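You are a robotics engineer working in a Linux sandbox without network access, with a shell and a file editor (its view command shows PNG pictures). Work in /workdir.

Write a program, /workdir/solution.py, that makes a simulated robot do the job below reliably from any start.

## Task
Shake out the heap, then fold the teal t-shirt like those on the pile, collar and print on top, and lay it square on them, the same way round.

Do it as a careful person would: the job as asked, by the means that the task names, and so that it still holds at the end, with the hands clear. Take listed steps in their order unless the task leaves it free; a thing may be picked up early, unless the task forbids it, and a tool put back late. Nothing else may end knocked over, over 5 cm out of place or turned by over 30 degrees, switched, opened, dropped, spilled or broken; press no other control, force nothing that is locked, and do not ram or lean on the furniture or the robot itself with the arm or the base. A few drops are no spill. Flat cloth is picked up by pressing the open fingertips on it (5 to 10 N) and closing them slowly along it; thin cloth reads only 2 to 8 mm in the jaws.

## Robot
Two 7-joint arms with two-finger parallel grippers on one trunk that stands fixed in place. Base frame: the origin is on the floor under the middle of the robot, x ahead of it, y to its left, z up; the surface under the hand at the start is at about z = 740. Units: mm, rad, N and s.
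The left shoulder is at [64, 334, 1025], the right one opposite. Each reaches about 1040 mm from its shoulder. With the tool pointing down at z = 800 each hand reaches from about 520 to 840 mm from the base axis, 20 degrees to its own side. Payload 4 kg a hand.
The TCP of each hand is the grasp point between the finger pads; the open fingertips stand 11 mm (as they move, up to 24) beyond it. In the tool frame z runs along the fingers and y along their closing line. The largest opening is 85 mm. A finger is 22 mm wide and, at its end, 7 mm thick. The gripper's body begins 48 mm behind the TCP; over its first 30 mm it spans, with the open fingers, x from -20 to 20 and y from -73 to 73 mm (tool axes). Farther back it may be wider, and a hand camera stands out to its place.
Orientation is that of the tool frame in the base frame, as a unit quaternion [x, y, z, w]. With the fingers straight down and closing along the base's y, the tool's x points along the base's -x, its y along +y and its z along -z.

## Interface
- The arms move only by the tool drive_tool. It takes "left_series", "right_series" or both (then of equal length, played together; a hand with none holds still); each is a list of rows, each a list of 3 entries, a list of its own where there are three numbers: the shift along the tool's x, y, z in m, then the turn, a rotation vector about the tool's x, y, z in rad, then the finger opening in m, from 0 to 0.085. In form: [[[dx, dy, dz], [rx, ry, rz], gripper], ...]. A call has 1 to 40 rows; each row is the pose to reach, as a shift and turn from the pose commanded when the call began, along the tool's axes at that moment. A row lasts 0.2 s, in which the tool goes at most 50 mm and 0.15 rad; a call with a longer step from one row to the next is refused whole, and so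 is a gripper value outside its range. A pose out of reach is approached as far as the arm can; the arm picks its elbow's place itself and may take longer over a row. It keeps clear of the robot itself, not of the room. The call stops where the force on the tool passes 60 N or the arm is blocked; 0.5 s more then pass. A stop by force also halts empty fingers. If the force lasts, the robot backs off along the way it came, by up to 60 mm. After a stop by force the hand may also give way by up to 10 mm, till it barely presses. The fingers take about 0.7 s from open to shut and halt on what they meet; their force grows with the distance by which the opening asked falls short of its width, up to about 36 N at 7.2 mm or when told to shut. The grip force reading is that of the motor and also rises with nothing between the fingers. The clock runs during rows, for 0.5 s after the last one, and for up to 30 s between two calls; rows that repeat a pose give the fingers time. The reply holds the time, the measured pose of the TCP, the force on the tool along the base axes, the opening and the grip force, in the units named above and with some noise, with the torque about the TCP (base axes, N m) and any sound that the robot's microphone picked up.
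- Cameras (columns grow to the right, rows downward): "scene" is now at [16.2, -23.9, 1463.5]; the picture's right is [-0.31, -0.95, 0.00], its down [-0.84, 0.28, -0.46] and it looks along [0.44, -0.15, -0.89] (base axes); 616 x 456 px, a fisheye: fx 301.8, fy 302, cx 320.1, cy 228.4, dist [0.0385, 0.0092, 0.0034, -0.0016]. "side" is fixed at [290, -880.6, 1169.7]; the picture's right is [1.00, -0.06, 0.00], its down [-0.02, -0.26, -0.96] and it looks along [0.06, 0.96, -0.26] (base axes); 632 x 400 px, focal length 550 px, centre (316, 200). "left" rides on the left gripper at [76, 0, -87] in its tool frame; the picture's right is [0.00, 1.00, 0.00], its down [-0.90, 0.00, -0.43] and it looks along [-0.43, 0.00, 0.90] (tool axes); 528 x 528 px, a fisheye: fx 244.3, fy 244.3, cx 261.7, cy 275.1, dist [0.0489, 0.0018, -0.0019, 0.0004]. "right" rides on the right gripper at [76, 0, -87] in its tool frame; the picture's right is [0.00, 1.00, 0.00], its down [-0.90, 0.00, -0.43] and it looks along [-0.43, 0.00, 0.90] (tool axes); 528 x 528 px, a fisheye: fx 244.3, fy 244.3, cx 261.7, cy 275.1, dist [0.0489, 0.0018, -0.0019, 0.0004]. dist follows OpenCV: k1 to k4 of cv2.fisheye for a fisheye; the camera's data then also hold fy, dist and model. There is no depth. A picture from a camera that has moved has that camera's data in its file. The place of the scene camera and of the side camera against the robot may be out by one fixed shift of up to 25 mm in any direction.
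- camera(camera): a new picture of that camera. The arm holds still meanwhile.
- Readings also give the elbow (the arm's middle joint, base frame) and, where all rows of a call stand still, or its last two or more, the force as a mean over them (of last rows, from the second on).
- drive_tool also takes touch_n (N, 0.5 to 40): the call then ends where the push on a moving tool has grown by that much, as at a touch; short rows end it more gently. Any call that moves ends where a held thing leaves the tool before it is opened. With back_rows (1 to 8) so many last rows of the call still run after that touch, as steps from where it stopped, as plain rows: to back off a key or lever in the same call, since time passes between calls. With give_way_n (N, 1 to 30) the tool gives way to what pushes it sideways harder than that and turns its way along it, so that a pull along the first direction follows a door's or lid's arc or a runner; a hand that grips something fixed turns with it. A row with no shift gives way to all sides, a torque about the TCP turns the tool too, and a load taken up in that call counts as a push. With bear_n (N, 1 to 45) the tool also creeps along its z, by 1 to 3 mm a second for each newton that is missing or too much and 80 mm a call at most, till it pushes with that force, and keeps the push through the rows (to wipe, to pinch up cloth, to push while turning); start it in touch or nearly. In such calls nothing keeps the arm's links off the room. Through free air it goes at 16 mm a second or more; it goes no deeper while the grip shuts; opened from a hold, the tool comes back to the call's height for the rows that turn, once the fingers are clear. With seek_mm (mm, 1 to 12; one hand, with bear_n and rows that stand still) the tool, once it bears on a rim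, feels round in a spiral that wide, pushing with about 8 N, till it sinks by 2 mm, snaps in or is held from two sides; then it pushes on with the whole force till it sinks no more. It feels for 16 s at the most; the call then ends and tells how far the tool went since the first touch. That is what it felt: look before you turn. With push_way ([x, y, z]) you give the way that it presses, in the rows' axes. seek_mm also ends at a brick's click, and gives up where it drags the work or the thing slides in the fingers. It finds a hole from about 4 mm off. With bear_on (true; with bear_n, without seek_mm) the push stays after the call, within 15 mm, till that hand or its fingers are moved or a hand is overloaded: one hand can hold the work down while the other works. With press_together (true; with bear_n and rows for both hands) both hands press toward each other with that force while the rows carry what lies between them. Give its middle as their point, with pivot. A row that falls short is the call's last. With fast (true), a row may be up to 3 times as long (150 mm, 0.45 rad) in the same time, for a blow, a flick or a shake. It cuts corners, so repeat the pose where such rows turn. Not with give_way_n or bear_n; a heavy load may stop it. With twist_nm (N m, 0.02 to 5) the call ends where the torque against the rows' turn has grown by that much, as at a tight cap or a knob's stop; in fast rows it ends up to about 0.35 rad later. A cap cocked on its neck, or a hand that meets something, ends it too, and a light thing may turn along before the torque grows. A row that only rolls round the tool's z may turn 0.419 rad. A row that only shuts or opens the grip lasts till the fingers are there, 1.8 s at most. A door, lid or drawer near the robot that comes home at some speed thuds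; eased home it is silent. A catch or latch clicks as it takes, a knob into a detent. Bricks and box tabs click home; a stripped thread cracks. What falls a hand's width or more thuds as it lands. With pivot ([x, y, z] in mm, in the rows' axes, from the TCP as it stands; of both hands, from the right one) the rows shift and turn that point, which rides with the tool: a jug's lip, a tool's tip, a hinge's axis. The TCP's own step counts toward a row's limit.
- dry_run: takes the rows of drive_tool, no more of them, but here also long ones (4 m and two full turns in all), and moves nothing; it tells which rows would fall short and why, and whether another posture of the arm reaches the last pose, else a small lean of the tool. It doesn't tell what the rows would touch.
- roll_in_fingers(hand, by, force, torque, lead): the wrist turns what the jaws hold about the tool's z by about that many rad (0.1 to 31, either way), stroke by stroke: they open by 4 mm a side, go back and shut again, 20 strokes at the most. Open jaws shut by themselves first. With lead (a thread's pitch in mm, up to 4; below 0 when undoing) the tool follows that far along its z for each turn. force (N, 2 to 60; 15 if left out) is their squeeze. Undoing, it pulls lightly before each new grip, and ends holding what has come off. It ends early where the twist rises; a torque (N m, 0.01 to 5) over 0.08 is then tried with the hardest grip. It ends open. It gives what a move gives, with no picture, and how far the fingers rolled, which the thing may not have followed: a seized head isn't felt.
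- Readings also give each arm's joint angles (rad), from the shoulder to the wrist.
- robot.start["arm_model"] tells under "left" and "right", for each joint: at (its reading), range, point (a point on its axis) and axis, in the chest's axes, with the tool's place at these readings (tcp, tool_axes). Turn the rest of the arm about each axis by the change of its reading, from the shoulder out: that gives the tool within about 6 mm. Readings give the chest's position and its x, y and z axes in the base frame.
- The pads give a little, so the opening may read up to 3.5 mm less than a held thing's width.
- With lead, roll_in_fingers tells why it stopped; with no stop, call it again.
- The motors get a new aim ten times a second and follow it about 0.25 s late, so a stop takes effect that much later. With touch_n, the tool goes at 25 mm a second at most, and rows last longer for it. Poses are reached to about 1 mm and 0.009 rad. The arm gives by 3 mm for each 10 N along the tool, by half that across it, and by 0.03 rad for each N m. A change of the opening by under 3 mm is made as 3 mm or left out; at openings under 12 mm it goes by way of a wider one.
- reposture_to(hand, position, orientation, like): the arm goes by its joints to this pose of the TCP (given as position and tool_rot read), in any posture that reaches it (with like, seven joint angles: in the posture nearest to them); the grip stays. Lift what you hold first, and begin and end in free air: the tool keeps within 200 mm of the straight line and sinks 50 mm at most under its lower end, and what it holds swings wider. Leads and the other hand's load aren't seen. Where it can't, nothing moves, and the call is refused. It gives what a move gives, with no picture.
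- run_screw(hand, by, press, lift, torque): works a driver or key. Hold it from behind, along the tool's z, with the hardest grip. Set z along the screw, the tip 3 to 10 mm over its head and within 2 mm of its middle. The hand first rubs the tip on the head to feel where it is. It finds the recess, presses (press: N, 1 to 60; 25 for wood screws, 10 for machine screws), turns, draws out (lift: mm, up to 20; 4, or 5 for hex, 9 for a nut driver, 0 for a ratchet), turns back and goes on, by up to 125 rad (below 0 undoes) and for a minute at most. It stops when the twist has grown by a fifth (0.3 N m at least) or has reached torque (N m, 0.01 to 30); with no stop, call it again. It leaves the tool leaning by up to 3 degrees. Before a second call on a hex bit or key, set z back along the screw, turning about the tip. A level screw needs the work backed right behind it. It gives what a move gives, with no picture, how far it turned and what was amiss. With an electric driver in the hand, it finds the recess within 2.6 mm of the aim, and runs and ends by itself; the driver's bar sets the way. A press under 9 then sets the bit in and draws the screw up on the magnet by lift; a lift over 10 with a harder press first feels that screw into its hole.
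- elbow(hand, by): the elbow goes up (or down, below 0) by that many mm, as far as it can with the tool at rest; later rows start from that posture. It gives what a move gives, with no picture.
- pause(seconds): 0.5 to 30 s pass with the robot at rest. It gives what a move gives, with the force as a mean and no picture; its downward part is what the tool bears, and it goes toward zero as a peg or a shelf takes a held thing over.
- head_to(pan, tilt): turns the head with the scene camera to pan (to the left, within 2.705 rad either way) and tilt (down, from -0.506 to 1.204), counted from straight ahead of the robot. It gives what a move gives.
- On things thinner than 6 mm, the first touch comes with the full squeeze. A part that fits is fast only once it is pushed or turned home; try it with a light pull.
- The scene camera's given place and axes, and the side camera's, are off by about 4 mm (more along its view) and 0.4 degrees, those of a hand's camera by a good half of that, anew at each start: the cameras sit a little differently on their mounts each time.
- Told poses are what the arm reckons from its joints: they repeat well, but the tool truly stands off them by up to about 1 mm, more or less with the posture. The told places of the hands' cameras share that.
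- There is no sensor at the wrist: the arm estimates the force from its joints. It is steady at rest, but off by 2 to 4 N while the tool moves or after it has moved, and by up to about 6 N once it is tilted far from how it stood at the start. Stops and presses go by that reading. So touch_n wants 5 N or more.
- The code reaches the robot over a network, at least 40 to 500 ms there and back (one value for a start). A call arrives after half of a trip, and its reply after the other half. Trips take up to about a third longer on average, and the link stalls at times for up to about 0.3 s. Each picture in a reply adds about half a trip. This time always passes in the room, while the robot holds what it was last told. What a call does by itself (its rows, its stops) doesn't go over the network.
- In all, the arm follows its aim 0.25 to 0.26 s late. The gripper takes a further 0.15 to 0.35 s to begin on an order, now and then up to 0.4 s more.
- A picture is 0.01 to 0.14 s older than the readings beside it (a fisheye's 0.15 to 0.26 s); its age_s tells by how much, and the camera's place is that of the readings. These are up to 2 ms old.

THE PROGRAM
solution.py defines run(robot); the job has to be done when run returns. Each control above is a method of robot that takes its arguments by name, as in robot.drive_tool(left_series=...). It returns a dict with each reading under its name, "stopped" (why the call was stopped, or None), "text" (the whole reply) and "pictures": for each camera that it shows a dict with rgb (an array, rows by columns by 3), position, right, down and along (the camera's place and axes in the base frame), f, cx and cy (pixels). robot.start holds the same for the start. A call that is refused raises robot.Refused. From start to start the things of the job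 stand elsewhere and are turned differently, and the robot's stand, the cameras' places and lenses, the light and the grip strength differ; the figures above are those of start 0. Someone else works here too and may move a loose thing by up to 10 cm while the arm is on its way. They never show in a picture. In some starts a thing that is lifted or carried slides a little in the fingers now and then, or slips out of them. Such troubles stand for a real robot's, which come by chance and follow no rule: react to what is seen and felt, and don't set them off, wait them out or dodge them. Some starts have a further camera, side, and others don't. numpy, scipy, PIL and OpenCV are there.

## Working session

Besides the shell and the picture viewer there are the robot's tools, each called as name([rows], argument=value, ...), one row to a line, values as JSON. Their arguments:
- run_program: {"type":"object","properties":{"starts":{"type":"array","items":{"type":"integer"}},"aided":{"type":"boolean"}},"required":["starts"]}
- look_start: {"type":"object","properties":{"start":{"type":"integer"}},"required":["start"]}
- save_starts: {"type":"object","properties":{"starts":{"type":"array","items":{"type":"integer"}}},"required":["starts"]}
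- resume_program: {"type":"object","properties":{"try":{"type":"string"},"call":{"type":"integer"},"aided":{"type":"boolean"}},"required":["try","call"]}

Start 0 reads:
clock: 0.0
left_position: [374.9, 22.6, 1024.1]
left_tool_rot: [0.002, 1.0, 0.001, -0.001]
left_ft_force: [0.0, 0.0, 0.0]
left_torque: [0.0, 0.0, 0.0]
left_opening: 85.2
left_gripper_force: 0.0
left_joint angles: [0.71, 0.34, -0.086, 1.517, 0.03, 1.288, 2.347]
left_elbow: [170.1, 243.0, 1421.9]
right_position: [426.4, -402.4, 1121.5]
right_tool_rot: [0.0, 1.0, -0.001, 0.0]
right_ft_force: [0.0, 0.0, 0.0]
right_torque: [0.0, 0.0, 0.0]
right_opening: 85.2
right_gripper_force: 0.0
right_joint angles: [0.668, 0.202, 1.093, 1.489, -0.18, 1.559, -2.724]
right_elbow: [136.0, -281.0, 1436.0]
chest position: [0.0, 0.1, 1024.7]
chest axes: [[1.0, 0.0, 0.0], [0.0, 1.0, 0.0], [0.0, 0.0, 1.0]]
head pan, tilt: [-0.321, 1.087]
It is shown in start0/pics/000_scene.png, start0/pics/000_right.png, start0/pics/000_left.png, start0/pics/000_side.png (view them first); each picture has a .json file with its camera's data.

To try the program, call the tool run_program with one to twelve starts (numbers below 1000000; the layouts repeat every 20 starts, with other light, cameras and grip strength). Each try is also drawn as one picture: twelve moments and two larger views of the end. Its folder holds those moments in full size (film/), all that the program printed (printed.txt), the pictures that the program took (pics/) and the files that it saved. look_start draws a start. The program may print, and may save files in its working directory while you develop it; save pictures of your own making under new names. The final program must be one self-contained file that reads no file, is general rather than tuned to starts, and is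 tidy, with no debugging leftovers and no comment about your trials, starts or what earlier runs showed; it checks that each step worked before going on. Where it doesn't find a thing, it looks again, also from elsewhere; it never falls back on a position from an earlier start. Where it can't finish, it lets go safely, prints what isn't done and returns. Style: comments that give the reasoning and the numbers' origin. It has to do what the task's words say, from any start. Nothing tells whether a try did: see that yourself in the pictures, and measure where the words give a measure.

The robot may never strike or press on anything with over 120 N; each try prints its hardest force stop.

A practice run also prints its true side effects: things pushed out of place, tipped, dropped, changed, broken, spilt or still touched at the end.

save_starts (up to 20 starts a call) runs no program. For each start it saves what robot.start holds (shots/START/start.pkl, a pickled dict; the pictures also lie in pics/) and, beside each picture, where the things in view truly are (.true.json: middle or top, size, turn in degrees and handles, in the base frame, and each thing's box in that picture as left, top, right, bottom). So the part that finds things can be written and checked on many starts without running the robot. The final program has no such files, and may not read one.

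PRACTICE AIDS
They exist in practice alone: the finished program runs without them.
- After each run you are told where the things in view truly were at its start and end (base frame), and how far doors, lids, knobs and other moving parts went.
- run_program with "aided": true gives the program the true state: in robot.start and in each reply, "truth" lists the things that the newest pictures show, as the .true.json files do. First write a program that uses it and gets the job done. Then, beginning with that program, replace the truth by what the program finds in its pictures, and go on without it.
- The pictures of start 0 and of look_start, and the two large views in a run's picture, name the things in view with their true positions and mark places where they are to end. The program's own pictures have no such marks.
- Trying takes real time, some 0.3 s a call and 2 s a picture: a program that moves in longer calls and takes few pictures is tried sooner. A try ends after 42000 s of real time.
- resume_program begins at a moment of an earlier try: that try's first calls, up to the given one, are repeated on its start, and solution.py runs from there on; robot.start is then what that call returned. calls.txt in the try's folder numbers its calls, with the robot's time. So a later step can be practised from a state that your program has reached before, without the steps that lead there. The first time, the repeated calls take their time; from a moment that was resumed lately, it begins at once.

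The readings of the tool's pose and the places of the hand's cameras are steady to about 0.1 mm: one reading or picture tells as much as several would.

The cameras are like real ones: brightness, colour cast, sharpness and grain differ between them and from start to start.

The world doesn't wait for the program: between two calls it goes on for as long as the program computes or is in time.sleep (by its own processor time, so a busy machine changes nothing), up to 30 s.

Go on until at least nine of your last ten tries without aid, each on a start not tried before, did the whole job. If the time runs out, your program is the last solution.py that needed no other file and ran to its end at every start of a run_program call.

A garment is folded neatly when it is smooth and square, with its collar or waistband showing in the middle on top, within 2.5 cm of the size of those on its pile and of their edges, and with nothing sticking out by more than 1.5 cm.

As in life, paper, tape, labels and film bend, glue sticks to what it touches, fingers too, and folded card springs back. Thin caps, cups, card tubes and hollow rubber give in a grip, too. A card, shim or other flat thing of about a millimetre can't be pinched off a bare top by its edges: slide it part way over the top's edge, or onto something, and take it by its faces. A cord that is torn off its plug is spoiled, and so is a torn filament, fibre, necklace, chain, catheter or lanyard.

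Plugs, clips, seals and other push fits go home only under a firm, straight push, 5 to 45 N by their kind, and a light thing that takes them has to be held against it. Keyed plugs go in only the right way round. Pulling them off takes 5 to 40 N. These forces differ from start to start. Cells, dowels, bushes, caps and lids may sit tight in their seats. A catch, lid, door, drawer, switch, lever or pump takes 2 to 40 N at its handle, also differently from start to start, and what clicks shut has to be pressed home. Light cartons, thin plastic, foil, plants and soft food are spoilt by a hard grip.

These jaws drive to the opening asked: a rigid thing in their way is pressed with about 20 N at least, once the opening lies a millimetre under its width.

```bash
cd /workdir; ls -laR . | head -50; cat start0/pics/*.json; nproc; free -g; python3 -V; pip list 2>/dev/null
```

```text
.:
total 16
drwxr-xr-x  4 agent agent 4096 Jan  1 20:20 .
drwxr-xr-x 22 root  root  4096 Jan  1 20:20 ..
drwxr-xr-x  2 agent agent 4096 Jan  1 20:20 pics
drwxr-xr-x  3 agent agent 4096 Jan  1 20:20 start0

./pics:
total 8
drwxr-xr-x 2 agent agent 4096 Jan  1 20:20 .
drwxr-xr-x 4 agent agent 4096 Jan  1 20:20 ..

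./start0:
total 12
drwxr-xr-x 3 agent agent 4096 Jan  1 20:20 .
drwxr-xr-x 4 agent agent 4096 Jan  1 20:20 ..
drwxr-xr-x 2 agent agent 4096 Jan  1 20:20 pics

./start0/pics:
total 1432
drwxr-xr-x 2 agent agent   4096 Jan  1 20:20 .
drwxr-xr-x 3 agent agent   4096 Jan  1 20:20 ..
-rw-r--r-- 1 agent agent    269 Jan  1  1970 000_left.json
-rw-r--r-- 1 agent agent 289766 Jan  1  1970 000_left.png
-rw-r--r-- 1 agent agent    271 Jan  1  1970 000_right.json
-rw-r--r-- 1 agent agent 391613 Jan  1  1970 000_right.png
-rw-r--r-- 1 agent agent    271 Jan  1  1970 000_scene.json
-rw-r--r-- 1 agent agent 402717 Jan  1  1970 000_scene.png
-rw-r--r-- 1 agent agent    196 Jan  1  1970 000_side.json
-rw-r--r-- 1 agent agent 348657 Jan  1  1970 000_side.png
{"position": [299.6, 22.9, 1111.3], "right": [0.0049, 1.0, 0.0005], "down": [0.9038, -0.0046, 0.4279], "along": [0.4279, -0.0017, -0.9038], "f": 244.3, "cx": 261.7, "cy": 275.1, "fy": 244.3, "dist": [0.0489, 0.0018, -0.0019, 0.0004], "model": "fisheye", "age_s": 0.177}{"position": [351.2, -401.8, 1208.7], "right": [0.0002, 1.0, -0.0018], "down": [0.9035, 0.0005, 0.4287], "along": [0.4287, -0.0017, -0.9035], "f": 244.3, "cx": 261.7, "cy": 275.1, "fy": 244.3, "dist": [0.0489, 0.0018, -0.0019, 0.0004], "model": "fisheye", "age_s": 0.207}{"position": [16.2, -23.9, 1463.5], "right": [-0.3149, -0.9491, 0.0], "down": [-0.8405, 0.2789, -0.4646], "along": [0.441, -0.1463, -0.8855], "f": 301.8, "cx": 320.1, "cy": 228.4, "fy": 302.0, "dist": [0.0385, 0.0092, 0.0034, -0.0016], "model": "fisheye", "age_s": 0.206}{"position": [290.0, -880.6, 1169.7], "right": [0.9984, -0.0573, 0.0], "down": [-0.0151, -0.2639, -0.9644], "along": [0.0552, 0.9628, -0.2644], "f": 549.5, "cx": 316.0, "cy": 200.0, "age_s": 0.07}2
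               total        used        free      shared  buff/cache   available
Mem:               3           0           3           0           0           3
Swap:              0           0           0
Python 3.13.15
```

View /workdir/start0/pics/000_scene.png

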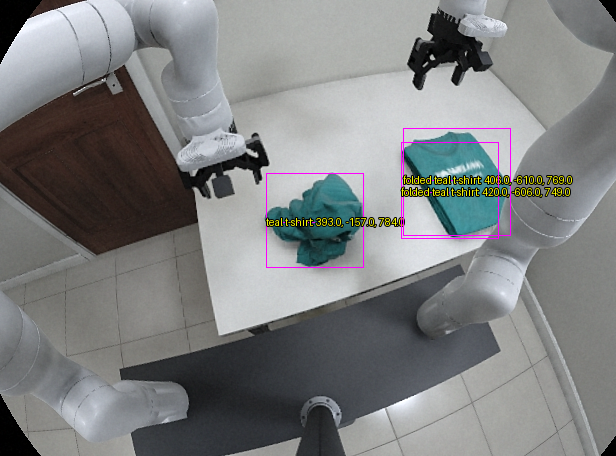

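View /workdir/start0/pics/000_right.png

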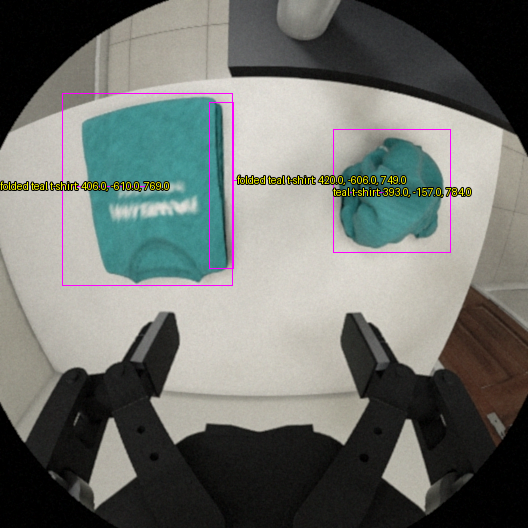

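View /workdir/start0/pics/000_left.png

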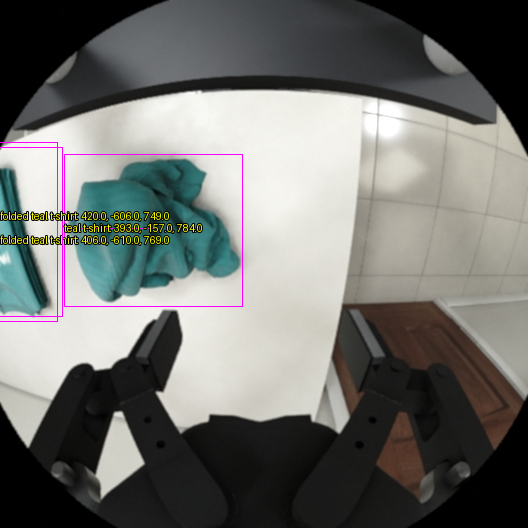

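View /workdir/start0/pics/000_side.png

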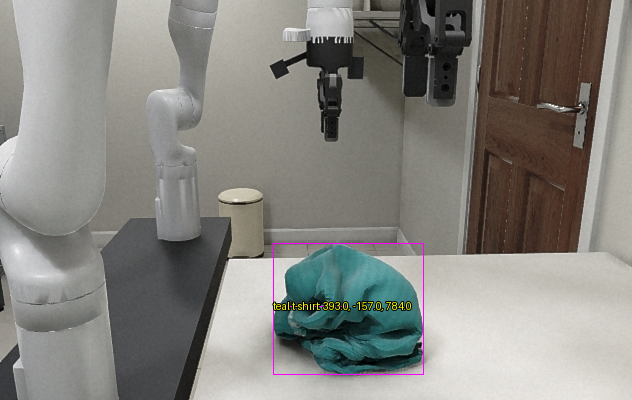

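save_starts(starts=[0,1,2,3,4,5,6,7,8,9,10,11,12,13,14,15,16,17,18,19])

```text
shots/0: start.pkl, pics/000_scene.true.json, pics/000_right.true.json, pics/000_left.true.json, pics/000_side.true.json
shots/1: start.pkl, pics/000_scene.true.json, pics/000_right.true.json, pics/000_left.true.json, pics/000_side.true.json
shots/2: start.pkl, pics/000_scene.true.json, pics/000_right.true.json, pics/000_left.true.json, pics/000_side.true.json
shots/3: start.pkl, pics/000_scene.true.json, pics/000_right.true.json, pics/000_left.true.json, pics/000_side.true.json
shots/4: start.pkl, pics/000_scene.true.json, pics/000_right.true.json, pics/000_left.true.json, pics/000_side.true.json
shots/5: start.pkl, pics/000_scene.true.json, pics/000_right.true.json, pics/000_left.true.json, pics/000_side.true.json
shots/6: start.pkl, pics/000_scene.true.json, pics/000_right.true.json, pics/000_left.true.json, pics/000_side.true.json
shots/7: start.pkl, pics/000_scene.true.json, pics/000_right.true.json, pics/000_left.true.json, pics/000_side.true.json
shots/8: start.pkl, pics/000_scene.true.json, pics/000_right.true.json, pics/000_left.true.json, pics/000_side.true.json
shots/9: start.pkl, pics/000_scene.true.json, pics/000_right.true.json, pics/000_left.true.json, pics/000_side.true.json
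shots/10: start.pkl, pics/000_scene.true.json, pics/000_right.true.json, pics/000_left.true.json, pics/000_side.true.json
shots/11: start.pkl, pics/000_scene.true.json, pics/000_right.true.json, pics/000_left.true.json, pics/000_side.true.json
shots/12: start.pkl, pics/000_scene.true.json, pics/000_right.true.json, pics/000_left.true.json, pics/000_side.true.json
shots/13: start.pkl, pics/000_scene.true.json, pics/000_right.true.json, pics/000_left.true.json, pics/000_side.true.json
shots/14: start.pkl, pics/000_scene.true.json, pics/000_right.true.json, pics/000_left.true.json, pics/000_side.true.json
shots/15: start.pkl, pics/000_scene.true.json, pics/000_right.true.json, pics/000_left.true.json, pics/000_side.true.json
shots/16: start.pkl, pics/000_scene.true.json, pics/000_right.true.json, pics/000_left.true.json, pics/000_side.true.json
shots/17: start.pkl, pics/000_scene.true.json, pics/000_right.true.json, pics/000_left.true.json, pics/000_side.true.json
shots/18: start.pkl, pics/000_scene.true.json, pics/000_right.true.json, pics/000_left.true.json, pics/000_side.true.json
shots/19: start.pkl, pics/000_scene.true.json, pics/000_right.true.json, pics/000_left.true.json, pics/000_side.true.json
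```

```bash
cd /workdir; python3 -c "
import numpy, scipy, cv2, PIL
print(numpy.__version__, scipy.__version__, cv2.__version__, PIL.__version__)
"; python3 -c "
import pkgutil
print(sorted(m.name for m in pkgutil.iter_modules() if not m.name.startswith('_')))"; which gcc g++ cc clang; df -h .
```

```text
2.3.5 1.16.1 4.12.0 12.3.0
['OpenGL', 'PIL', 'abc', 'absl', 'antigravity', 'argparse', 'array', 'ast', 'asyncio', 'base64', 'bdb', 'binascii', 'bisect', 'bz2', 'cProfile', 'calendar', 'cmath', 'cmd', 'code', 'codecs', 'codeop', 'collections', 'colorsys', 'compileall', 'concurrent', 'configparser', 'contextlib', 'contextvars', 'copy', 'copyreg', 'csv', 'ctypes', 'curses', 'cv2', 'dataclasses', 'datetime', 'dbm', 'decimal', 'difflib', 'dis', 'doctest', 'email', 'encodings', 'ensurepip', 'enum', 'etils', 'fcntl', 'filecmp', 'fileinput', 'fnmatch', 'fractions', 'fsspec', 'ftplib', 'functools', 'genericpath', 'getopt', 'getpass', 'gettext', 'glfw', 'glob', 'graphlib', 'grp', 'gzip', 'hashlib', 'heapq', 'hmac', 'html', 'http', 'idlelib', 'imaplib', 'importlib', 'importlib_resources', 'inspect', 'io', 'ipaddress', 'json', 'keyword', 'linecache', 'locale', 'logging', 'lzma', 'mailbox', 'math', 'mimetypes', 'mmap', 'modulefinder', 'mujoco', 'multiprocessing', 'netrc', 'ntpath', 'nturl2path', 'numbers', 'numpy', 'opcode', 'operator', 'optparse', 'os', 'pathlib', 'pdb', 'pickle', 'pickletools', 'pkgutil', 'platform', 'plistlib', 'poplib', 'posixpath', 'pprint', 'profile', 'pstats', 'pty', 'py_compile', 'pyclbr', 'pydoc', 'pydoc_data', 'pyexpat', 'queue', 'quopri', 'random', 're', 'readline', 'reprlib', 'resource', 'rlcompleter', 'robot_link', 'runpy', 'sched', 'scipy', 'secrets', 'select', 'selectors', 'shelve', 'shlex', 'shutil', 'signal', 'site', 'smtplib', 'socket', 'socketserver',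 'sqlite3', 'sre_compile', 'sre_constants', 'sre_parse', 'ssl', 'stat', 'statistics', 'string', 'stringprep', 'struct', 'subprocess', 'symtable', 'sysconfig', 'syslog', 'tabnanny', 'tarfile', 'tempfile', 'termios', 'test', 'textwrap', 'this', 'threading', 'timeit', 'tkinter', 'token', 'tokenize', 'tomllib', 'trace', 'traceback', 'tracemalloc', 'tty', 'turtle', 'turtledemo', 'types', 'typing', 'typing_extensions', 'unicodedata', 'unittest', 'urllib', 'uuid', 'venv', 'warnings', 'wave', 'weakref', 'webbrowser', 'wsgiref', 'xml', 'xmlrpc', 'xxlimited', 'xxlimited_35', 'xxsubtype', 'zipapp', 'zipfile', 'zipimport', 'zipp', 'zlib', 'zoneinfo']
Filesystem      Size  Used Avail Use% Mounted on
/dev/vda        252G  1.4G   80G   2% /which: no gcc in (/usr/local/sbin:/usr/local/bin:/usr/sbin:/usr/bin:/sbin:/bin)
which: no g++ in (/usr/local/sbin:/usr/local/bin:/usr/sbin:/usr/bin:/sbin:/bin)
which: no cc in (/usr/local/sbin:/usr/local/bin:/usr/sbin:/usr/bin:/sbin:/bin)
which: no clang in (/usr/local/sbin:/usr/local/bin:/usr/sbin:/usr/bin:/sbin:/bin)
```

```bash
cd /workdir; ls shots/0 shots/0/pics; for s in 0 1; do cat shots/$s/pics/000_scene.true.json; echo; done; python3 -c "
import pickle
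d=pickle.load(open('shots/0/start.pkl','rb'))
for k,v in d.items():
    if k=='pictures':
        for c,p in v.items(): print(c,{a:(b if a!='rgb' else b.shape) for a,b in p.items()})
    else: print(k,v)
"
```

```text
shots/0:
pics
start.pkl

shots/0/pics:
000_left.json
000_left.png
000_left.true.json
000_right.json
000_right.png
000_right.true.json
000_scene.json
000_scene.png
000_scene.true.json
000_side.json
000_side.png
000_side.true.json
{"time_s": 0.0, "things": [{"name": "teal t-shirt", "centre": [393.0, -157.0, 784.0], "corners": [[284.0, -86.0, 750.0], [330.0, -233.0, 802.0], [484.0, -228.0, 743.0], [459.0, -12.0, 747.0]], "top_z": 884.0, "own_corners": [[487.0, -149.0, 744.0], [383.0, -176.0, 742.0], [474.0, -32.0, 752.0], [462.0, -217.0, 741.0]], "lies_open": 0.12, "neck": [284.0, -126.0, 745.0], "box": [266, 173, 363, 267]}, {"name": "folded teal t-shirt", "centre": [406.0, -610.0, 769.0], "size": [286.0, 372.0, 20.0], "yaw": -89.0, "tilt": 0, "foot_top_z": [760.0, 779.0], "box": [403, 128, 510, 235]}, {"name": "folded teal t-shirt", "centre": [420.0, -606.0, 749.0], "size": [286.0, 372.0, 20.0], "yaw": -90.0, "tilt": 0, "foot_top_z": [736.0, 762.0], "box": [401, 142, 498, 238]}]}
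{"time_s": 0.0, "things": [{"name": "teal t-shirt", "centre": [393.0, -157.0, 784.0], "corners": [[284.0, -86.0, 750.0], [330.0, -233.0, 802.0], [484.0, -228.0, 743.0], [459.0, -12.0, 747.0]], "top_z": 884.0, "own_corners": [[487.0, -149.0, 744.0], [383.0, -176.0, 742.0], [474.0, -32.0, 752.0], [462.0, -217.0, 741.0]], "lies_open": 0.12, "neck": [284.0, -126.0, 745.0], "box": [309, 138, 409, 227]}, {"name": "folded teal t-shirt", "centre": [416.0, -560.0, 769.0], "size": [286.0, 372.0, 20.0], "yaw": -91.0, "tilt": 0, "foot_top_z": [760.0, 779.0], "box": [442, 118, 549, 225]}, {"name": "folded teal t-shirt", "centre": [430.0, -559.0, 749.0], "size": [286.0, 372.0, 20.0], "yaw": -92.0, "tilt": 0, "foot_top_z": [736.0, 762.0], "box": [441, 129, 544, 226]}]}
stopped None
text clock: 0.0
left_position: [374.9, 22.6, 1024.1]
left_tool_rot: [0.002, 1.0, 0.001, -0.001]
left_ft_force: [0.0, 0.0, 0.0]
left_torque: [0.0, 0.0, 0.0]
left_opening: 85.2
left_gripper_force: 0.0
left_joint angles: [0.71, 0.34, -0.086, 1.517, 0.03, 1.288, 2.347]
left_elbow: [170.1, 243.0, 1421.9]
right_position: [426.4, -402.4, 1121.5]
right_tool_rot: [0.0, 1.0, -0.001, 0.0]
right_ft_force: [0.0, 0.0, 0.0]
right_torque: [0.0, 0.0, 0.0]
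right_opening: 85.2
right_gripper_force: 0.0
right_joint angles: [0.668, 0.202, 1.093, 1.489, -0.18, 1.559, -2.724]
right_elbow: [136.0, -281.0, 1436.0]
chest position: [0.0, 0.1, 1024.7]
chest axes: [[1.0, 0.0, 0.0], [0.0, 1.0, 0.0], [0.0, 0.0, 1.0]]
head pan, tilt: [-0.321, 1.087]
clock 0.0
left_position [374.9, 22.6, 1024.1]
left_tool_rot [0.002, 1.0, 0.001, -0.001]
left_ft_force [0.0, 0.0, 0.0]
left_torque [0.0, 0.0, 0.0]
left_opening 85.2
left_gripper_force 0.0
left_joint angles [0.71, 0.34, -0.086, 1.517, 0.03, 1.288, 2.347]
left_elbow [170.1, 243.0, 1421.9]
right_position [426.4, -402.4, 1121.5]
right_tool_rot [0.0, 1.0, -0.001, 0.0]
right_ft_force [0.0, 0.0, 0.0]
right_torque [0.0, 0.0, 0.0]
right_opening 85.2
right_gripper_force 0.0
right_joint angles [0.668, 0.202, 1.093, 1.489, -0.18, 1.559, -2.724]
right_elbow [136.0, -281.0, 1436.0]
chest position [0.0, 0.1, 1024.7]
chest axes [[1.0, 0.0, 0.0], [0.0, 1.0, 0.0], [0.0, 0.0, 1.0]]
head pan, tilt [-0.321, 1.087]
scene {'position': array([  16.2,  -23.9, 1463.5]), 'right': array([-0.3149, -0.9491,  0.    ]), 'down': array([-0.8405,  0.2789, -0.4646]), 'along': array([ 0.441 , -0.1463, -0.8855]), 'f': 301.8, 'cx': 320.1, 'cy': 228.4, 'fy': 302.0, 'dist': array([ 0.0385,  0.0092,  0.0034, -0.0016]), 'model': 'fisheye', 'age_s': 0.206, 'rgb': (456, 616, 3)}
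right {'position': array([ 351.2, -401.8, 1208.7]), 'right': array([ 2.0e-04,  1.0e+00, -1.8e-03]), 'down': array([9.035e-01, 5.000e-04, 4.287e-01]), 'along': array([ 0.4287, -0.0017, -0.9035]), 'f': 244.3, 'cx': 261.7, 'cy': 275.1, 'fy': 244.3, 'dist': array([ 0.0489,  0.0018, -0.0019,  0.0004]), 'model': 'fisheye', 'age_s': 0.207, 'rgb': (528, 528, 3)}
left {'position': array([ 299.6,   22.9, 1111.3]), 'right': array([4.9e-03, 1.0e+00, 5.0e-04]), 'down': array([ 0.9038, -0.0046,  0.4279]), 'along': array([ 0.4279, -0.0017, -0.9038]), 'f': 244.3, 'cx': 261.7, 'cy': 275.1, 'fy': 244.3, 'dist': array([ 0.0489,  0.0018, -0.0019,  0.0004]), 'model': 'fisheye', 'age_s': 0.177, 'rgb': (528, 528, 3)}
side {'position': array([ 290. , -880.6, 1169.7]), 'right': array([ 0.9984, -0.0573,  0.    ]), 'down': array([-0.0151, -0.2639, -0.9644]), 'along': array([ 0.0552,  0.9628, -0.2644]), 'f': 549.5, 'cx': 316.0, 'cy': 200.0, 'age_s': 0.07, 'rgb': (400, 632, 3)}
arm_model {'left': {'at': [0.70983, 0.33982, -0.08517, 1.51687, 0.02967, 1.28788, 2.34729], 'range': [[-3.05433, 3.05433], [-2.19911, 2.19911], [-3.05433, 3.05433], [0.03491, 2.53073], [-3.05433, 3.05433], [-2.04204, 2.04204], [-3.05433, 3.05433]], 'point': [[60.0, 330.0, -128.4], [63.5, 334.1, 0.0], [120.9, 293.2, 198.3], [169.5, 243.0, 396.9], [304.6, 95.3, 338.5], [375.4, 22.3, 308.8], [375.1, 22.4, 141.3]], 'axis': [[0.0, 0.0, -1.0], [0.6517, 0.7585, 0.0], [0.2529, -0.2172, 0.9428], [0.7102, 0.7035, -0.0284], [0.6698, -0.6875, -0.2808], [0.7163, 0.6978, 0.0], [-0.0011, 0.0012, -1.0]], 'slides': [False, False, False, False, False, False, False], 'tcp': [374.9, 22.6, -0.7], 'tool_axes': [[-1.0, 0.0041, 0.0011], [0.0041, 1.0, 0.0012], [-0.0011, 0.0012, -1.0]]}, 'right': {'at': [0.66933, 0.20316, 1.0924, 1.48807, -0.1789, 1.55893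, -2.72428], 'range': [[-3.05433, 3.05433], [-2.19911, 2.19911], [-3.05433, 3.05433], [0.03491, 2.53073], [-3.05433, 3.05433], [-2.04204, 2.04204], [-3.05433, 3.05433]], 'point': [[60.0, -330.0, -128.4], [63.3, -334.2, 0.0], [100.6, -312.9, 206.1], [136.4, -280.8, 411.0], [329.5, -359.4, 407.4], [426.4, -402.1, 406.2], [426.5, -402.2, 238.7]], 'axis': [[0.0, 0.0, 1.0], [-0.6205, 0.7842, 0.0], [-0.1582, -0.1252, -0.9794], [0.3963, 0.9005, -0.1791], [-0.9144, 0.4047, 0.0117], [0.4047, 0.9144, -0.0012], [0.0002, 0.0012, 1.0]], 'slides': [False, False, False, False, False, False, False], 'tcp': [426.4, -402.3, 96.7], 'tool_axes': [[-1.0, -0.0007, 0.0002], [-0.0007, 1.0, -0.0012], [-0.0002, -0.0012, -1.0]]}}
```

```bash
cd /workdir; mkdir -p view; python3 -c "
import pickle,numpy as np,cv2
for g in range(2):
    ims=[]
    for s in range(g*10,g*10+10):
        d=pickle.load(open(f'shots/{s}/start.pkl','rb'))
        im=cv2.resize(d['pictures']['scene']['rgb'][:,:,::-1].copy(),(500,370),interpolation=cv2.INTER_AREA)
        cv2.putText(im,str(s),(5,25),0,0.9,(0,0,255),2)
        ims.append(im)
    ims+= [np.zeros_like(ims[0])]*2
    cv2.imwrite(f'view/m{g}.png',np.vstack([np.hstack(ims[i*4:i*4+4]) for i in range(3)]))
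"
```

```text
(no output)
```

View /workdir/view/m0.png

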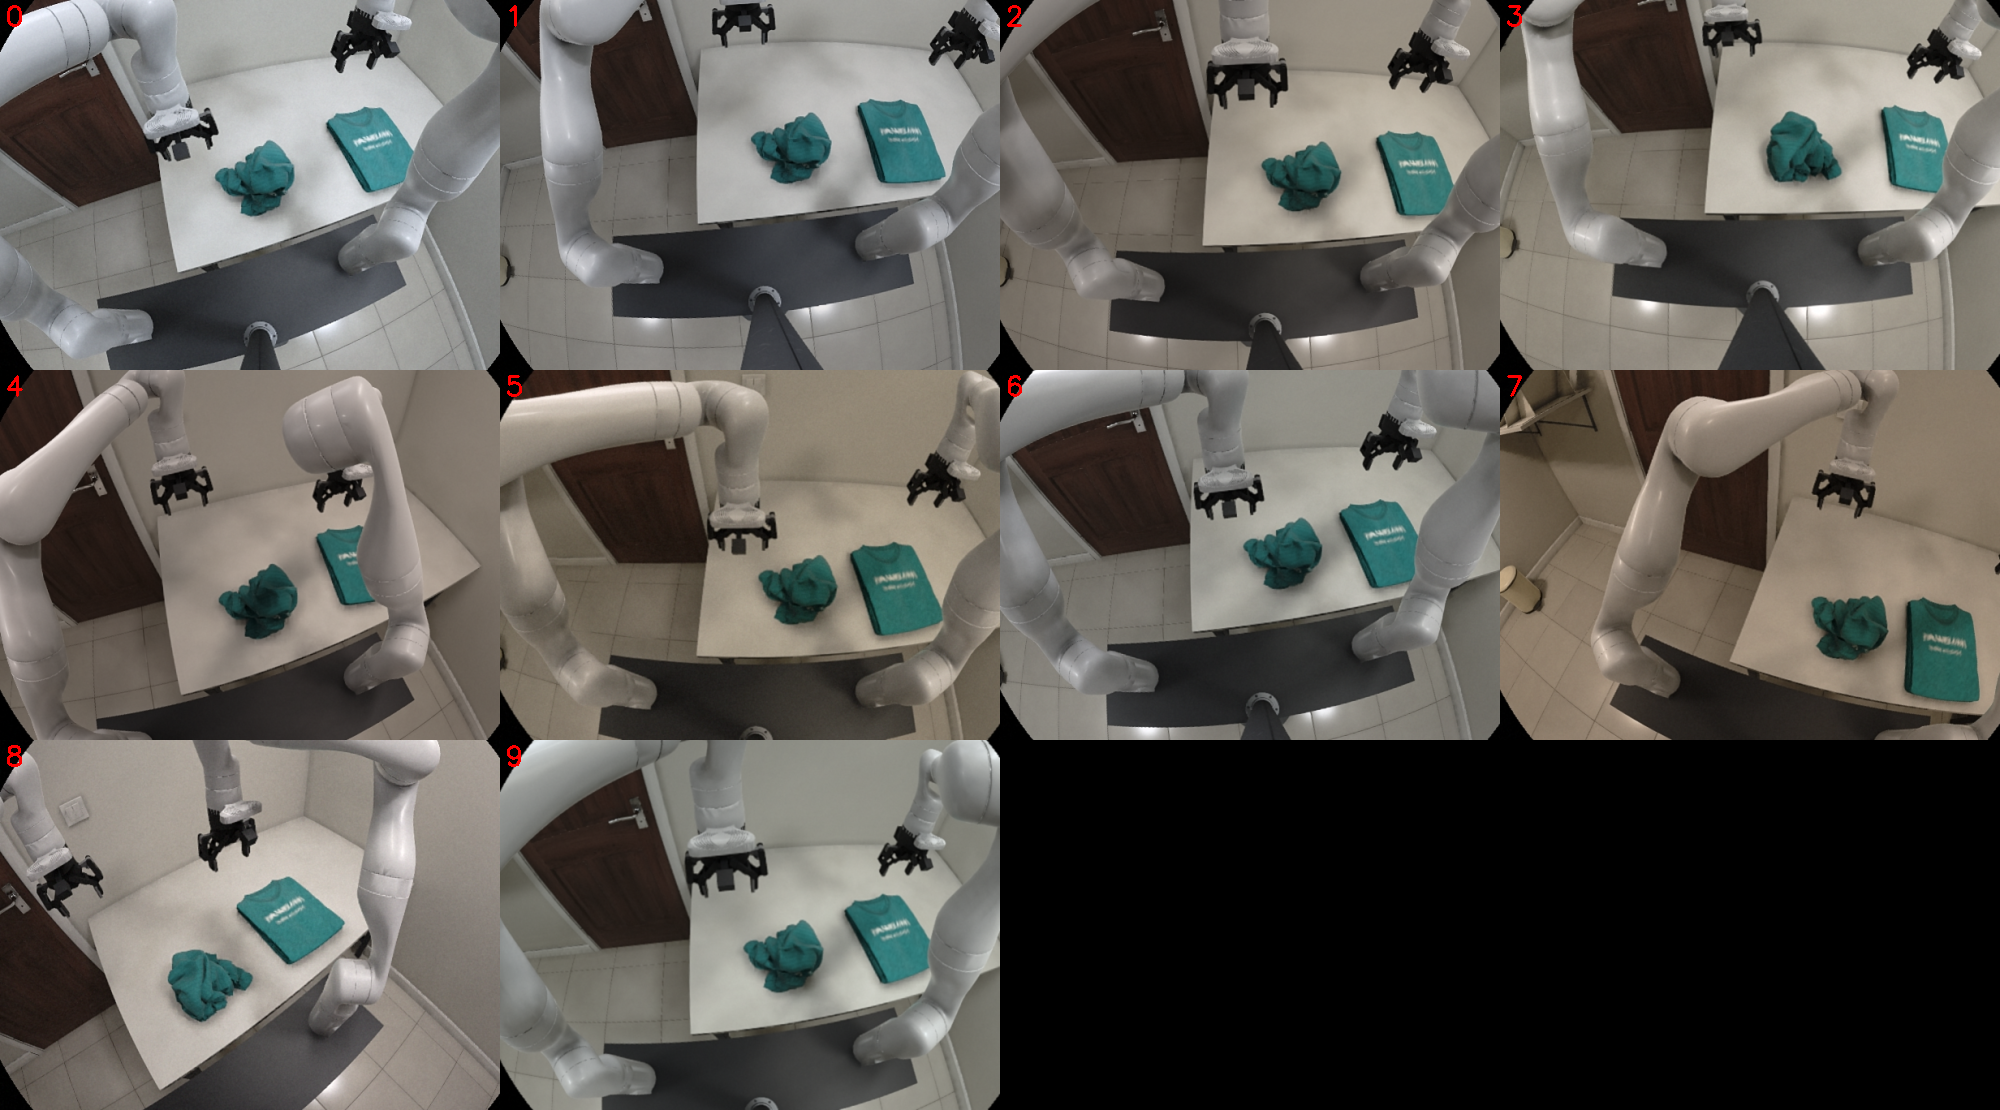

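View /workdir/view/m1.png

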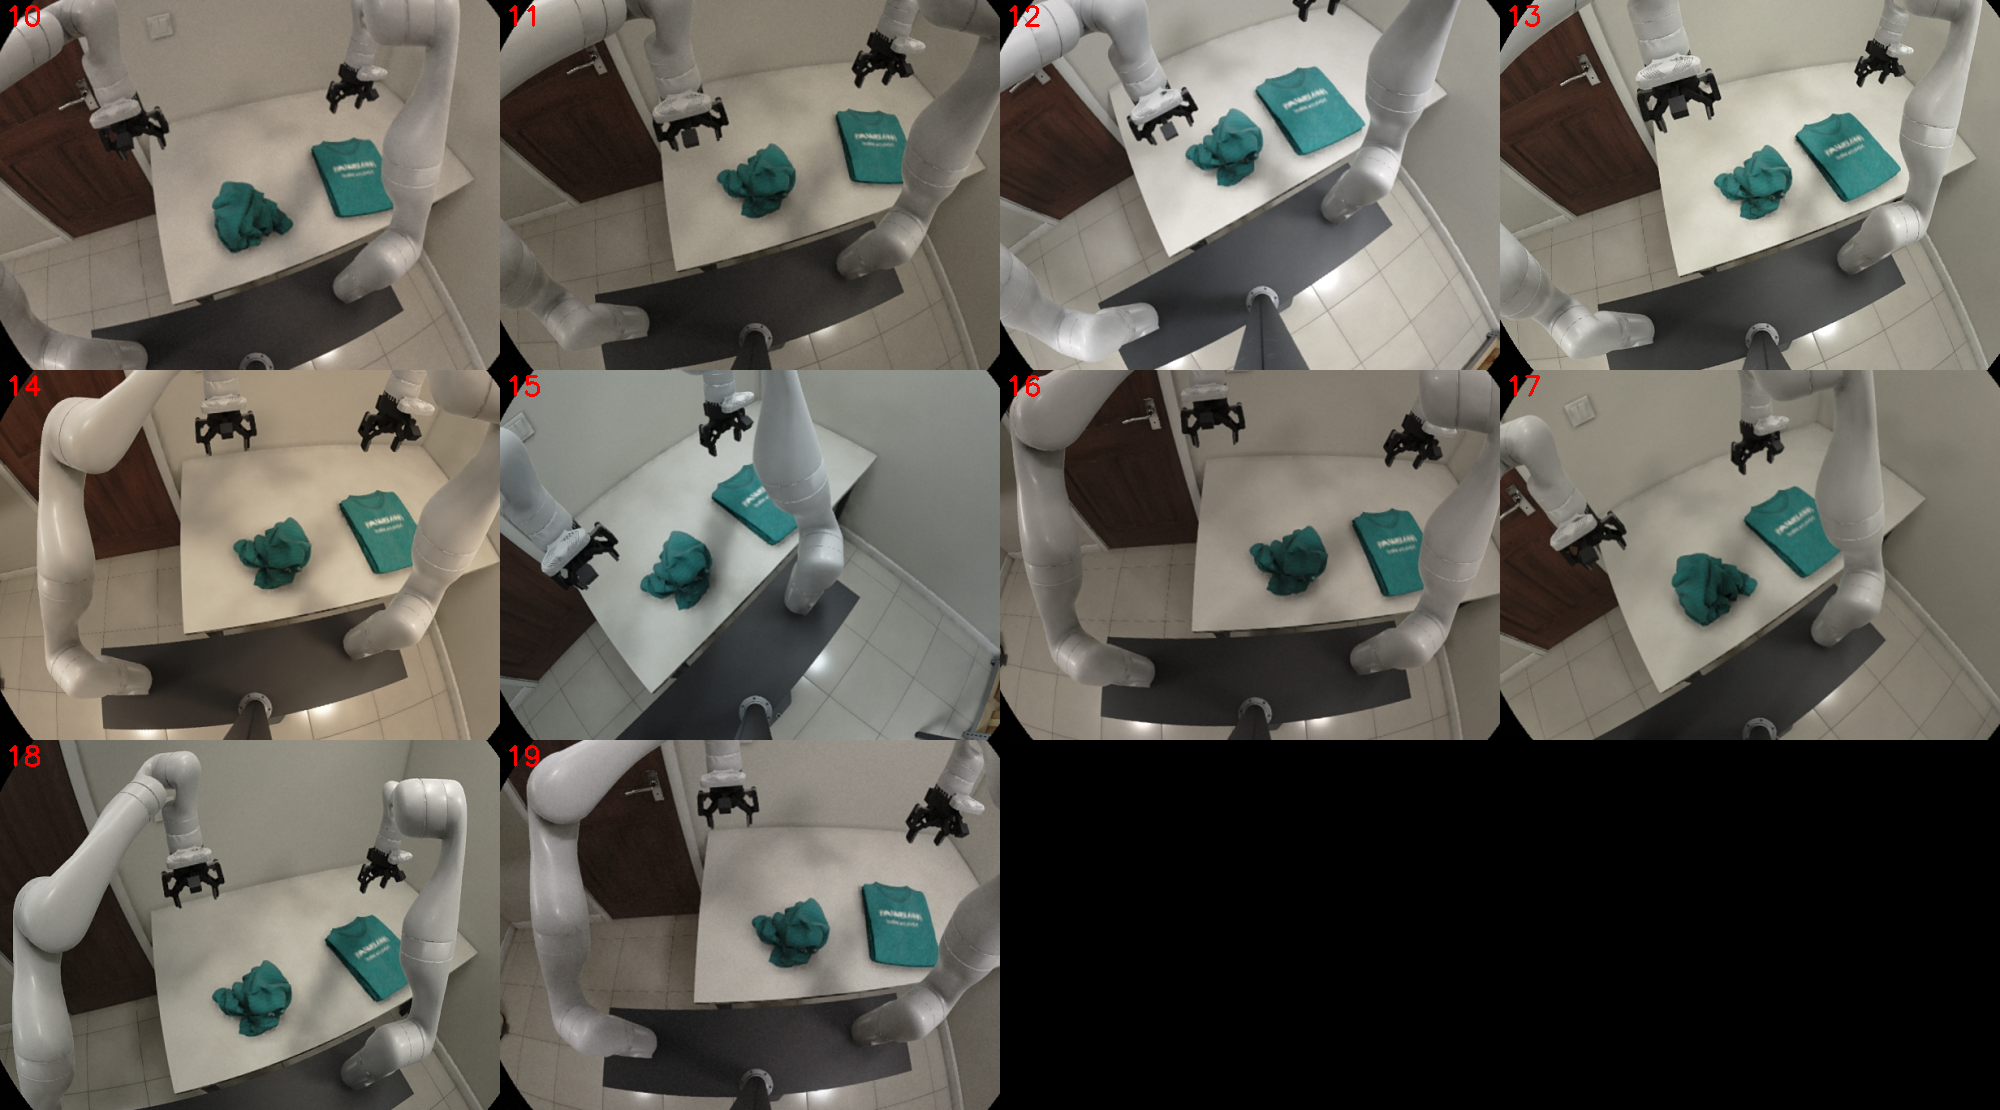

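```bash
cd /workdir; python3 -c "
import pickle,json
for s in range(20):
    d=pickle.load(open(f'shots/{s}/start.pkl','rb'))
    t=json.load(open(f'shots/{s}/pics/000_scene.true.json'))['things']
    print(s,d['left_position'],d['right_position'],d['chest position'],d['head pan, tilt'],list(d['pictures']))
    for x in t: print('    ',{k:v for k,v in x.items() if k in('centre','size','yaw','top_z','foot_top_z','lies_open','neck')})
"
```

```text
0 [374.9, 22.6, 1024.1] [426.4, -402.4, 1121.5] [0.0, 0.1, 1024.7] [-0.321, 1.087] ['scene', 'right', 'left', 'side']
     {'centre': [393.0, -157.0, 784.0], 'top_z': 884.0, 'lies_open': 0.12, 'neck': [284.0, -126.0, 745.0]}
     {'centre': [406.0, -610.0, 769.0], 'size': [286.0, 372.0, 20.0], 'yaw': -89.0, 'foot_top_z': [760.0, 779.0]}
     {'centre': [420.0, -606.0, 749.0], 'size': [286.0, 372.0, 20.0], 'yaw': -90.0, 'foot_top_z': [736.0, 762.0]}
1 [543.0, -12.7, 1070.0] [416.9, -505.7, 1125.8] [0.2, -0.2, 1024.8] [-0.101, 1.201] ['scene', 'right', 'left', 'side']
     {'centre': [393.0, -157.0, 784.0], 'top_z': 884.0, 'lies_open': 0.12, 'neck': [284.0, -126.0, 745.0]}
     {'centre': [416.0, -560.0, 769.0], 'size': [286.0, 372.0, 20.0], 'yaw': -91.0, 'foot_top_z': [760.0, 779.0]}
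     {'centre': [430.0, -559.0, 749.0], 'size': [286.0, 372.0, 20.0], 'yaw': -92.0, 'foot_top_z': [736.0, 762.0]}
2 [375.9, 18.5, 1107.6] [447.1, -371.0, 1109.6] [-0.1, -0.0, 1024.9] [-0.044, 1.089] ['scene', 'right', 'left', 'side']
     {'centre': [393.0, -157.0, 784.0], 'top_z': 884.0, 'lies_open': 0.12, 'neck': [284.0, -126.0, 745.0]}
     {'centre': [414.0, -598.0, 769.0], 'size': [286.0, 372.0, 20.0], 'yaw': -90.0, 'foot_top_z': [760.0, 779.0]}
     {'centre': [428.0, -595.0, 749.0], 'size': [286.0, 372.0, 20.0], 'yaw': -91.0, 'foot_top_z': [736.0, 762.0]}
3 [538.7, 72.5, 1028.7] [463.5, -438.8, 1054.8] [-0.1, 0.0, 1025.0] [0.002, 1.201] ['scene', 'right', 'left', 'side']
     {'centre': [377.0, -112.0, 784.0], 'top_z': 884.0, 'lies_open': 0.12, 'neck': [486.0, -144.0, 745.0]}
     {'centre': [421.0, -587.0, 769.0], 'size': [286.0, 372.0, 20.0], 'yaw': -96.0, 'foot_top_z': [760.0, 779.0]}
     {'centre': [435.0, -593.0, 749.0], 'size': [286.0, 372.0, 20.0], 'yaw': -98.0, 'foot_top_z': [736.0, 762.0]}
4 [543.4, 5.5, 1087.6] [483.6, -399.6, 1026.4] [0.0, 0.0, 1024.8] [-0.33, 0.887] ['scene', 'right', 'left', 'side']
     {'centre': [393.0, -157.0, 784.0], 'top_z': 884.0, 'lies_open': 0.12, 'neck': [284.0, -126.0, 745.0]}
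     {'centre': [435.0, -561.0, 769.0], 'size': [286.0, 372.0, 20.0], 'yaw': -100.0, 'foot_top_z': [760.0, 779.0]}
     {'centre': [448.0, -563.0, 749.0], 'size': [286.0, 372.0, 20.0], 'yaw': -101.0, 'foot_top_z': [736.0, 762.0]}
5 [375.9, 22.3, 1021.7] [470.2, -457.8, 1087.6] [0.1, 0.0, 1024.9] [-0.002, 0.953] ['scene', 'right', 'left', 'side']
     {'centre': [393.0, -157.0, 784.0], 'top_z': 884.0, 'lies_open': 0.12, 'neck': [284.0, -126.0, 745.0]}
     {'centre': [406.0, -501.0, 769.0], 'size': [286.0, 372.0, 20.0], 'yaw': -84.0, 'foot_top_z': [760.0, 779.0]}
     {'centre': [418.0, -492.0, 749.0], 'size': [286.0, 372.0, 20.0], 'yaw': -86.0, 'foot_top_z': [736.0, 762.0]}
6 [376.1, 8.3, 1022.7] [437.5, -383.7, 1081.6] [0.1, 0.0, 1024.7] [-0.145, 1.045] ['scene', 'right', 'left', 'side']
     {'centre': [393.0, -157.0, 784.0], 'top_z': 884.0, 'lies_open': 0.12, 'neck': [284.0, -126.0, 745.0]}
     {'centre': [408.0, -532.0, 769.0], 'size': [286.0, 372.0, 20.0], 'yaw': -86.0, 'foot_top_z': [760.0, 779.0]}
     {'centre': [421.0, -525.0, 749.0], 'size': [286.0, 372.0, 20.0], 'yaw': -87.0, 'foot_top_z': [736.0, 762.0]}
7 [543.2, -13.4, 1070.2] [505.4, -549.3, 1054.3] [-0.1, 0.0, 1024.9] [0.321, 0.908] ['scene', 'right', 'left', 'side']
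     {'centre': [393.0, -157.0, 784.0], 'top_z': 884.0, 'lies_open': 0.12, 'neck': [284.0, -126.0, 745.0]}
     {'centre': [395.0, -496.0, 769.0], 'size': [286.0, 372.0, 20.0], 'yaw': -89.0, 'foot_top_z': [760.0, 779.0]}
     {'centre': [408.0, -492.0, 749.0], 'size': [286.0, 372.0, 20.0], 'yaw': -90.0, 'foot_top_z': [736.0, 762.0]}
8 [541.5, 52.6, 1124.3] [449.7, -305.6, 1104.9] [0.0, -0.2, 1024.8] [-0.682, 0.911] ['scene', 'right', 'left', 'side']
     {'centre': [377.0, -112.0, 784.0], 'top_z': 884.0, 'lies_open': 0.12, 'neck': [486.0, -144.0, 745.0]}
     {'centre': [432.0, -518.0, 769.0], 'size': [286.0, 372.0, 20.0], 'yaw': -91.0, 'foot_top_z': [760.0, 779.0]}
     {'centre': [447.0, -518.0, 749.0], 'size': [286.0, 372.0, 20.0], 'yaw': -92.0, 'foot_top_z': [736.0, 762.0]}
9 [376.1, 4.4, 1114.9] [469.8, -463.1, 1035.5] [0.1, 0.1, 1024.8] [-0.134, 0.955] ['scene', 'right', 'left', 'side']
     {'centre': [393.0, -157.0, 784.0], 'top_z': 884.0, 'lies_open': 0.12, 'neck': [284.0, -126.0, 745.0]}
     {'centre': [430.0, -562.0, 769.0], 'size': [286.0, 372.0, 20.0], 'yaw': -82.0, 'foot_top_z': [760.0, 779.0]}
     {'centre': [441.0, -549.0, 749.0], 'size': [286.0, 372.0, 20.0], 'yaw': -84.0, 'foot_top_z': [736.0, 762.0]}
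10 [451.3, 89.2, 1087.6] [484.6, -480.2, 1035.7] [0.0, 0.0, 1024.7] [-0.347, 0.958] ['scene', 'right', 'left', 'side']
     {'centre': [377.0, -113.0, 784.0], 'top_z': 884.0, 'lies_open': 0.12, 'neck': [486.0, -144.0, 745.0]}
     {'centre': [420.0, -571.0, 769.0], 'size': [286.0, 372.0, 20.0], 'yaw': -100.0, 'foot_top_z': [760.0, 779.0]}
     {'centre': [432.0, -573.0, 749.0], 'size': [286.0, 372.0, 20.0], 'yaw': -101.0, 'foot_top_z': [736.0, 762.0]}
11 [376.4, 4.6, 1049.2] [431.8, -463.4, 1080.2] [0.0, 0.0, 1024.8] [-0.284, 1.07] ['scene', 'right', 'left', 'side']
     {'centre': [393.0, -157.0, 784.0], 'top_z': 884.0, 'lies_open': 0.12, 'neck': [284.0, -126.0, 745.0]}
     {'centre': [439.0, -627.0, 769.0], 'size': [286.0, 372.0, 20.0], 'yaw': -105.0, 'foot_top_z': [760.0, 779.0]}
     {'centre': [450.0, -624.0, 749.0], 'size': [286.0, 372.0, 20.0], 'yaw': -107.0, 'foot_top_z': [736.0, 762.0]}
12 [376.0, -15.2, 995.5] [433.8, -452.0, 1121.9] [0.2, 0.1, 1024.9] [-0.541, 1.201] ['scene', 'right', 'left', 'side']
     {'centre': [393.0, -157.0, 784.0], 'top_z': 884.0, 'lies_open': 0.12, 'neck': [284.0, -126.0, 745.0]}
     {'centre': [419.0, -476.0, 769.0], 'size': [286.0, 372.0, 20.0], 'yaw': -93.0, 'foot_top_z': [760.0, 779.0]}
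     {'centre': [433.0, -478.0, 749.0], 'size': [286.0, 372.0, 20.0], 'yaw': -94.0, 'foot_top_z': [736.0, 762.0]}
13 [376.2, 5.2, 1122.5] [480.9, -559.9, 1022.5] [-0.0, 0.1, 1024.8] [-0.346, 1.044] ['scene', 'right', 'left', 'side']
     {'centre': [393.0, -157.0, 784.0], 'top_z': 884.0, 'lies_open': 0.12, 'neck': [284.0, -126.0, 745.0]}
     {'centre': [420.0, -507.0, 769.0], 'size': [286.0, 372.0, 20.0], 'yaw': -82.0, 'foot_top_z': [760.0, 779.0]}
     {'centre': [431.0, -495.0, 749.0], 'size': [286.0, 372.0, 20.0], 'yaw': -83.0, 'foot_top_z': [736.0, 762.0]}
14 [541.7, -35.9, 1082.5] [455.3, -413.9, 1120.7] [-0.1, -0.1, 1024.9] [-0.18, 1.052] ['scene', 'right', 'left', 'side']
     {'centre': [393.0, -157.0, 784.0], 'top_z': 884.0, 'lies_open': 0.12, 'neck': [284.0, -126.0, 745.0]}
     {'centre': [441.0, -590.0, 769.0], 'size': [286.0, 372.0, 20.0], 'yaw': -85.0, 'foot_top_z': [760.0, 779.0]}
     {'centre': [453.0, -582.0, 749.0], 'size': [286.0, 372.0, 20.0], 'yaw': -86.0, 'foot_top_z': [736.0, 762.0]}
15 [376.0, 11.8, 1035.1] [446.9, -439.8, 1038.8] [-0.2, 0.0, 1024.8] [-0.845, 1.07] ['scene', 'right', 'left', 'side']
     {'centre': [393.0, -157.0, 784.0], 'top_z': 884.0, 'lies_open': 0.12, 'neck': [284.0, -126.0, 745.0]}
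     {'centre': [403.0, -558.0, 769.0], 'size': [286.0, 372.0, 20.0], 'yaw': -91.0, 'foot_top_z': [760.0, 779.0]}
     {'centre': [417.0, -558.0, 749.0], 'size': [286.0, 372.0, 20.0], 'yaw': -92.0, 'foot_top_z': [736.0, 762.0]}
16 [540.4, 56.7, 1120.3] [483.9, -431.0, 1097.6] [-0.1, -0.0, 1024.9] [-0.065, 1.04] ['scene', 'right', 'left', 'side']
     {'centre': [393.0, -157.0, 784.0], 'top_z': 884.0, 'lies_open': 0.12, 'neck': [284.0, -126.0, 745.0]}
     {'centre': [428.0, -560.0, 769.0], 'size': [286.0, 372.0, 20.0], 'yaw': -83.0, 'foot_top_z': [760.0, 779.0]}
     {'centre': [439.0, -548.0, 749.0], 'size': [286.0, 372.0, 20.0], 'yaw': -84.0, 'foot_top_z': [736.0, 762.0]}
17 [454.4, 69.0, 1033.6] [493.6, -386.4, 1033.5] [0.1, 0.0, 1024.8] [-0.627, 1.011] ['scene', 'right', 'left', 'side']
     {'centre': [377.0, -113.0, 784.0], 'top_z': 884.0, 'lies_open': 0.12, 'neck': [486.0, -144.0, 745.0]}
     {'centre': [412.0, -510.0, 769.0], 'size': [286.0, 372.0, 20.0], 'yaw': -85.0, 'foot_top_z': [760.0, 779.0]}
     {'centre': [424.0, -502.0, 749.0], 'size': [286.0, 372.0, 20.0], 'yaw': -87.0, 'foot_top_z': [736.0, 762.0]}
18 [541.5, -45.9, 1089.5] [499.1, -598.2, 1016.6] [-0.0, -0.0, 1024.8] [-0.353, 0.805] ['scene', 'right', 'left', 'side']
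     {'centre': [393.0, -157.0, 784.0], 'top_z': 884.0, 'lies_open': 0.12, 'neck': [284.0, -126.0, 745.0]}
     {'centre': [410.0, -636.0, 769.0], 'size': [286.0, 372.0, 20.0], 'yaw': -83.0, 'foot_top_z': [760.0, 779.0]}
     {'centre': [422.0, -625.0, 749.0], 'size': [286.0, 372.0, 20.0], 'yaw': -84.0, 'foot_top_z': [736.0, 762.0]}
19 [542.6, 30.5, 1088.2] [441.4, -456.2, 1125.7] [0.0, 0.0, 1024.8] [-0.058, 1.035] ['scene', 'right', 'left', 'side']
     {'centre': [393.0, -157.0, 784.0], 'top_z': 884.0, 'lies_open': 0.12, 'neck': [284.0, -126.0, 745.0]}
     {'centre': [420.0, -560.0, 769.0], 'size': [286.0, 372.0, 20.0], 'yaw': -99.0, 'foot_top_z': [760.0, 779.0]}
     {'centre': [433.0, -563.0, 749.0], 'size': [286.0, 372.0, 20.0], 'yaw': -101.0, 'foot_top_z': [736.0, 762.0]}
```

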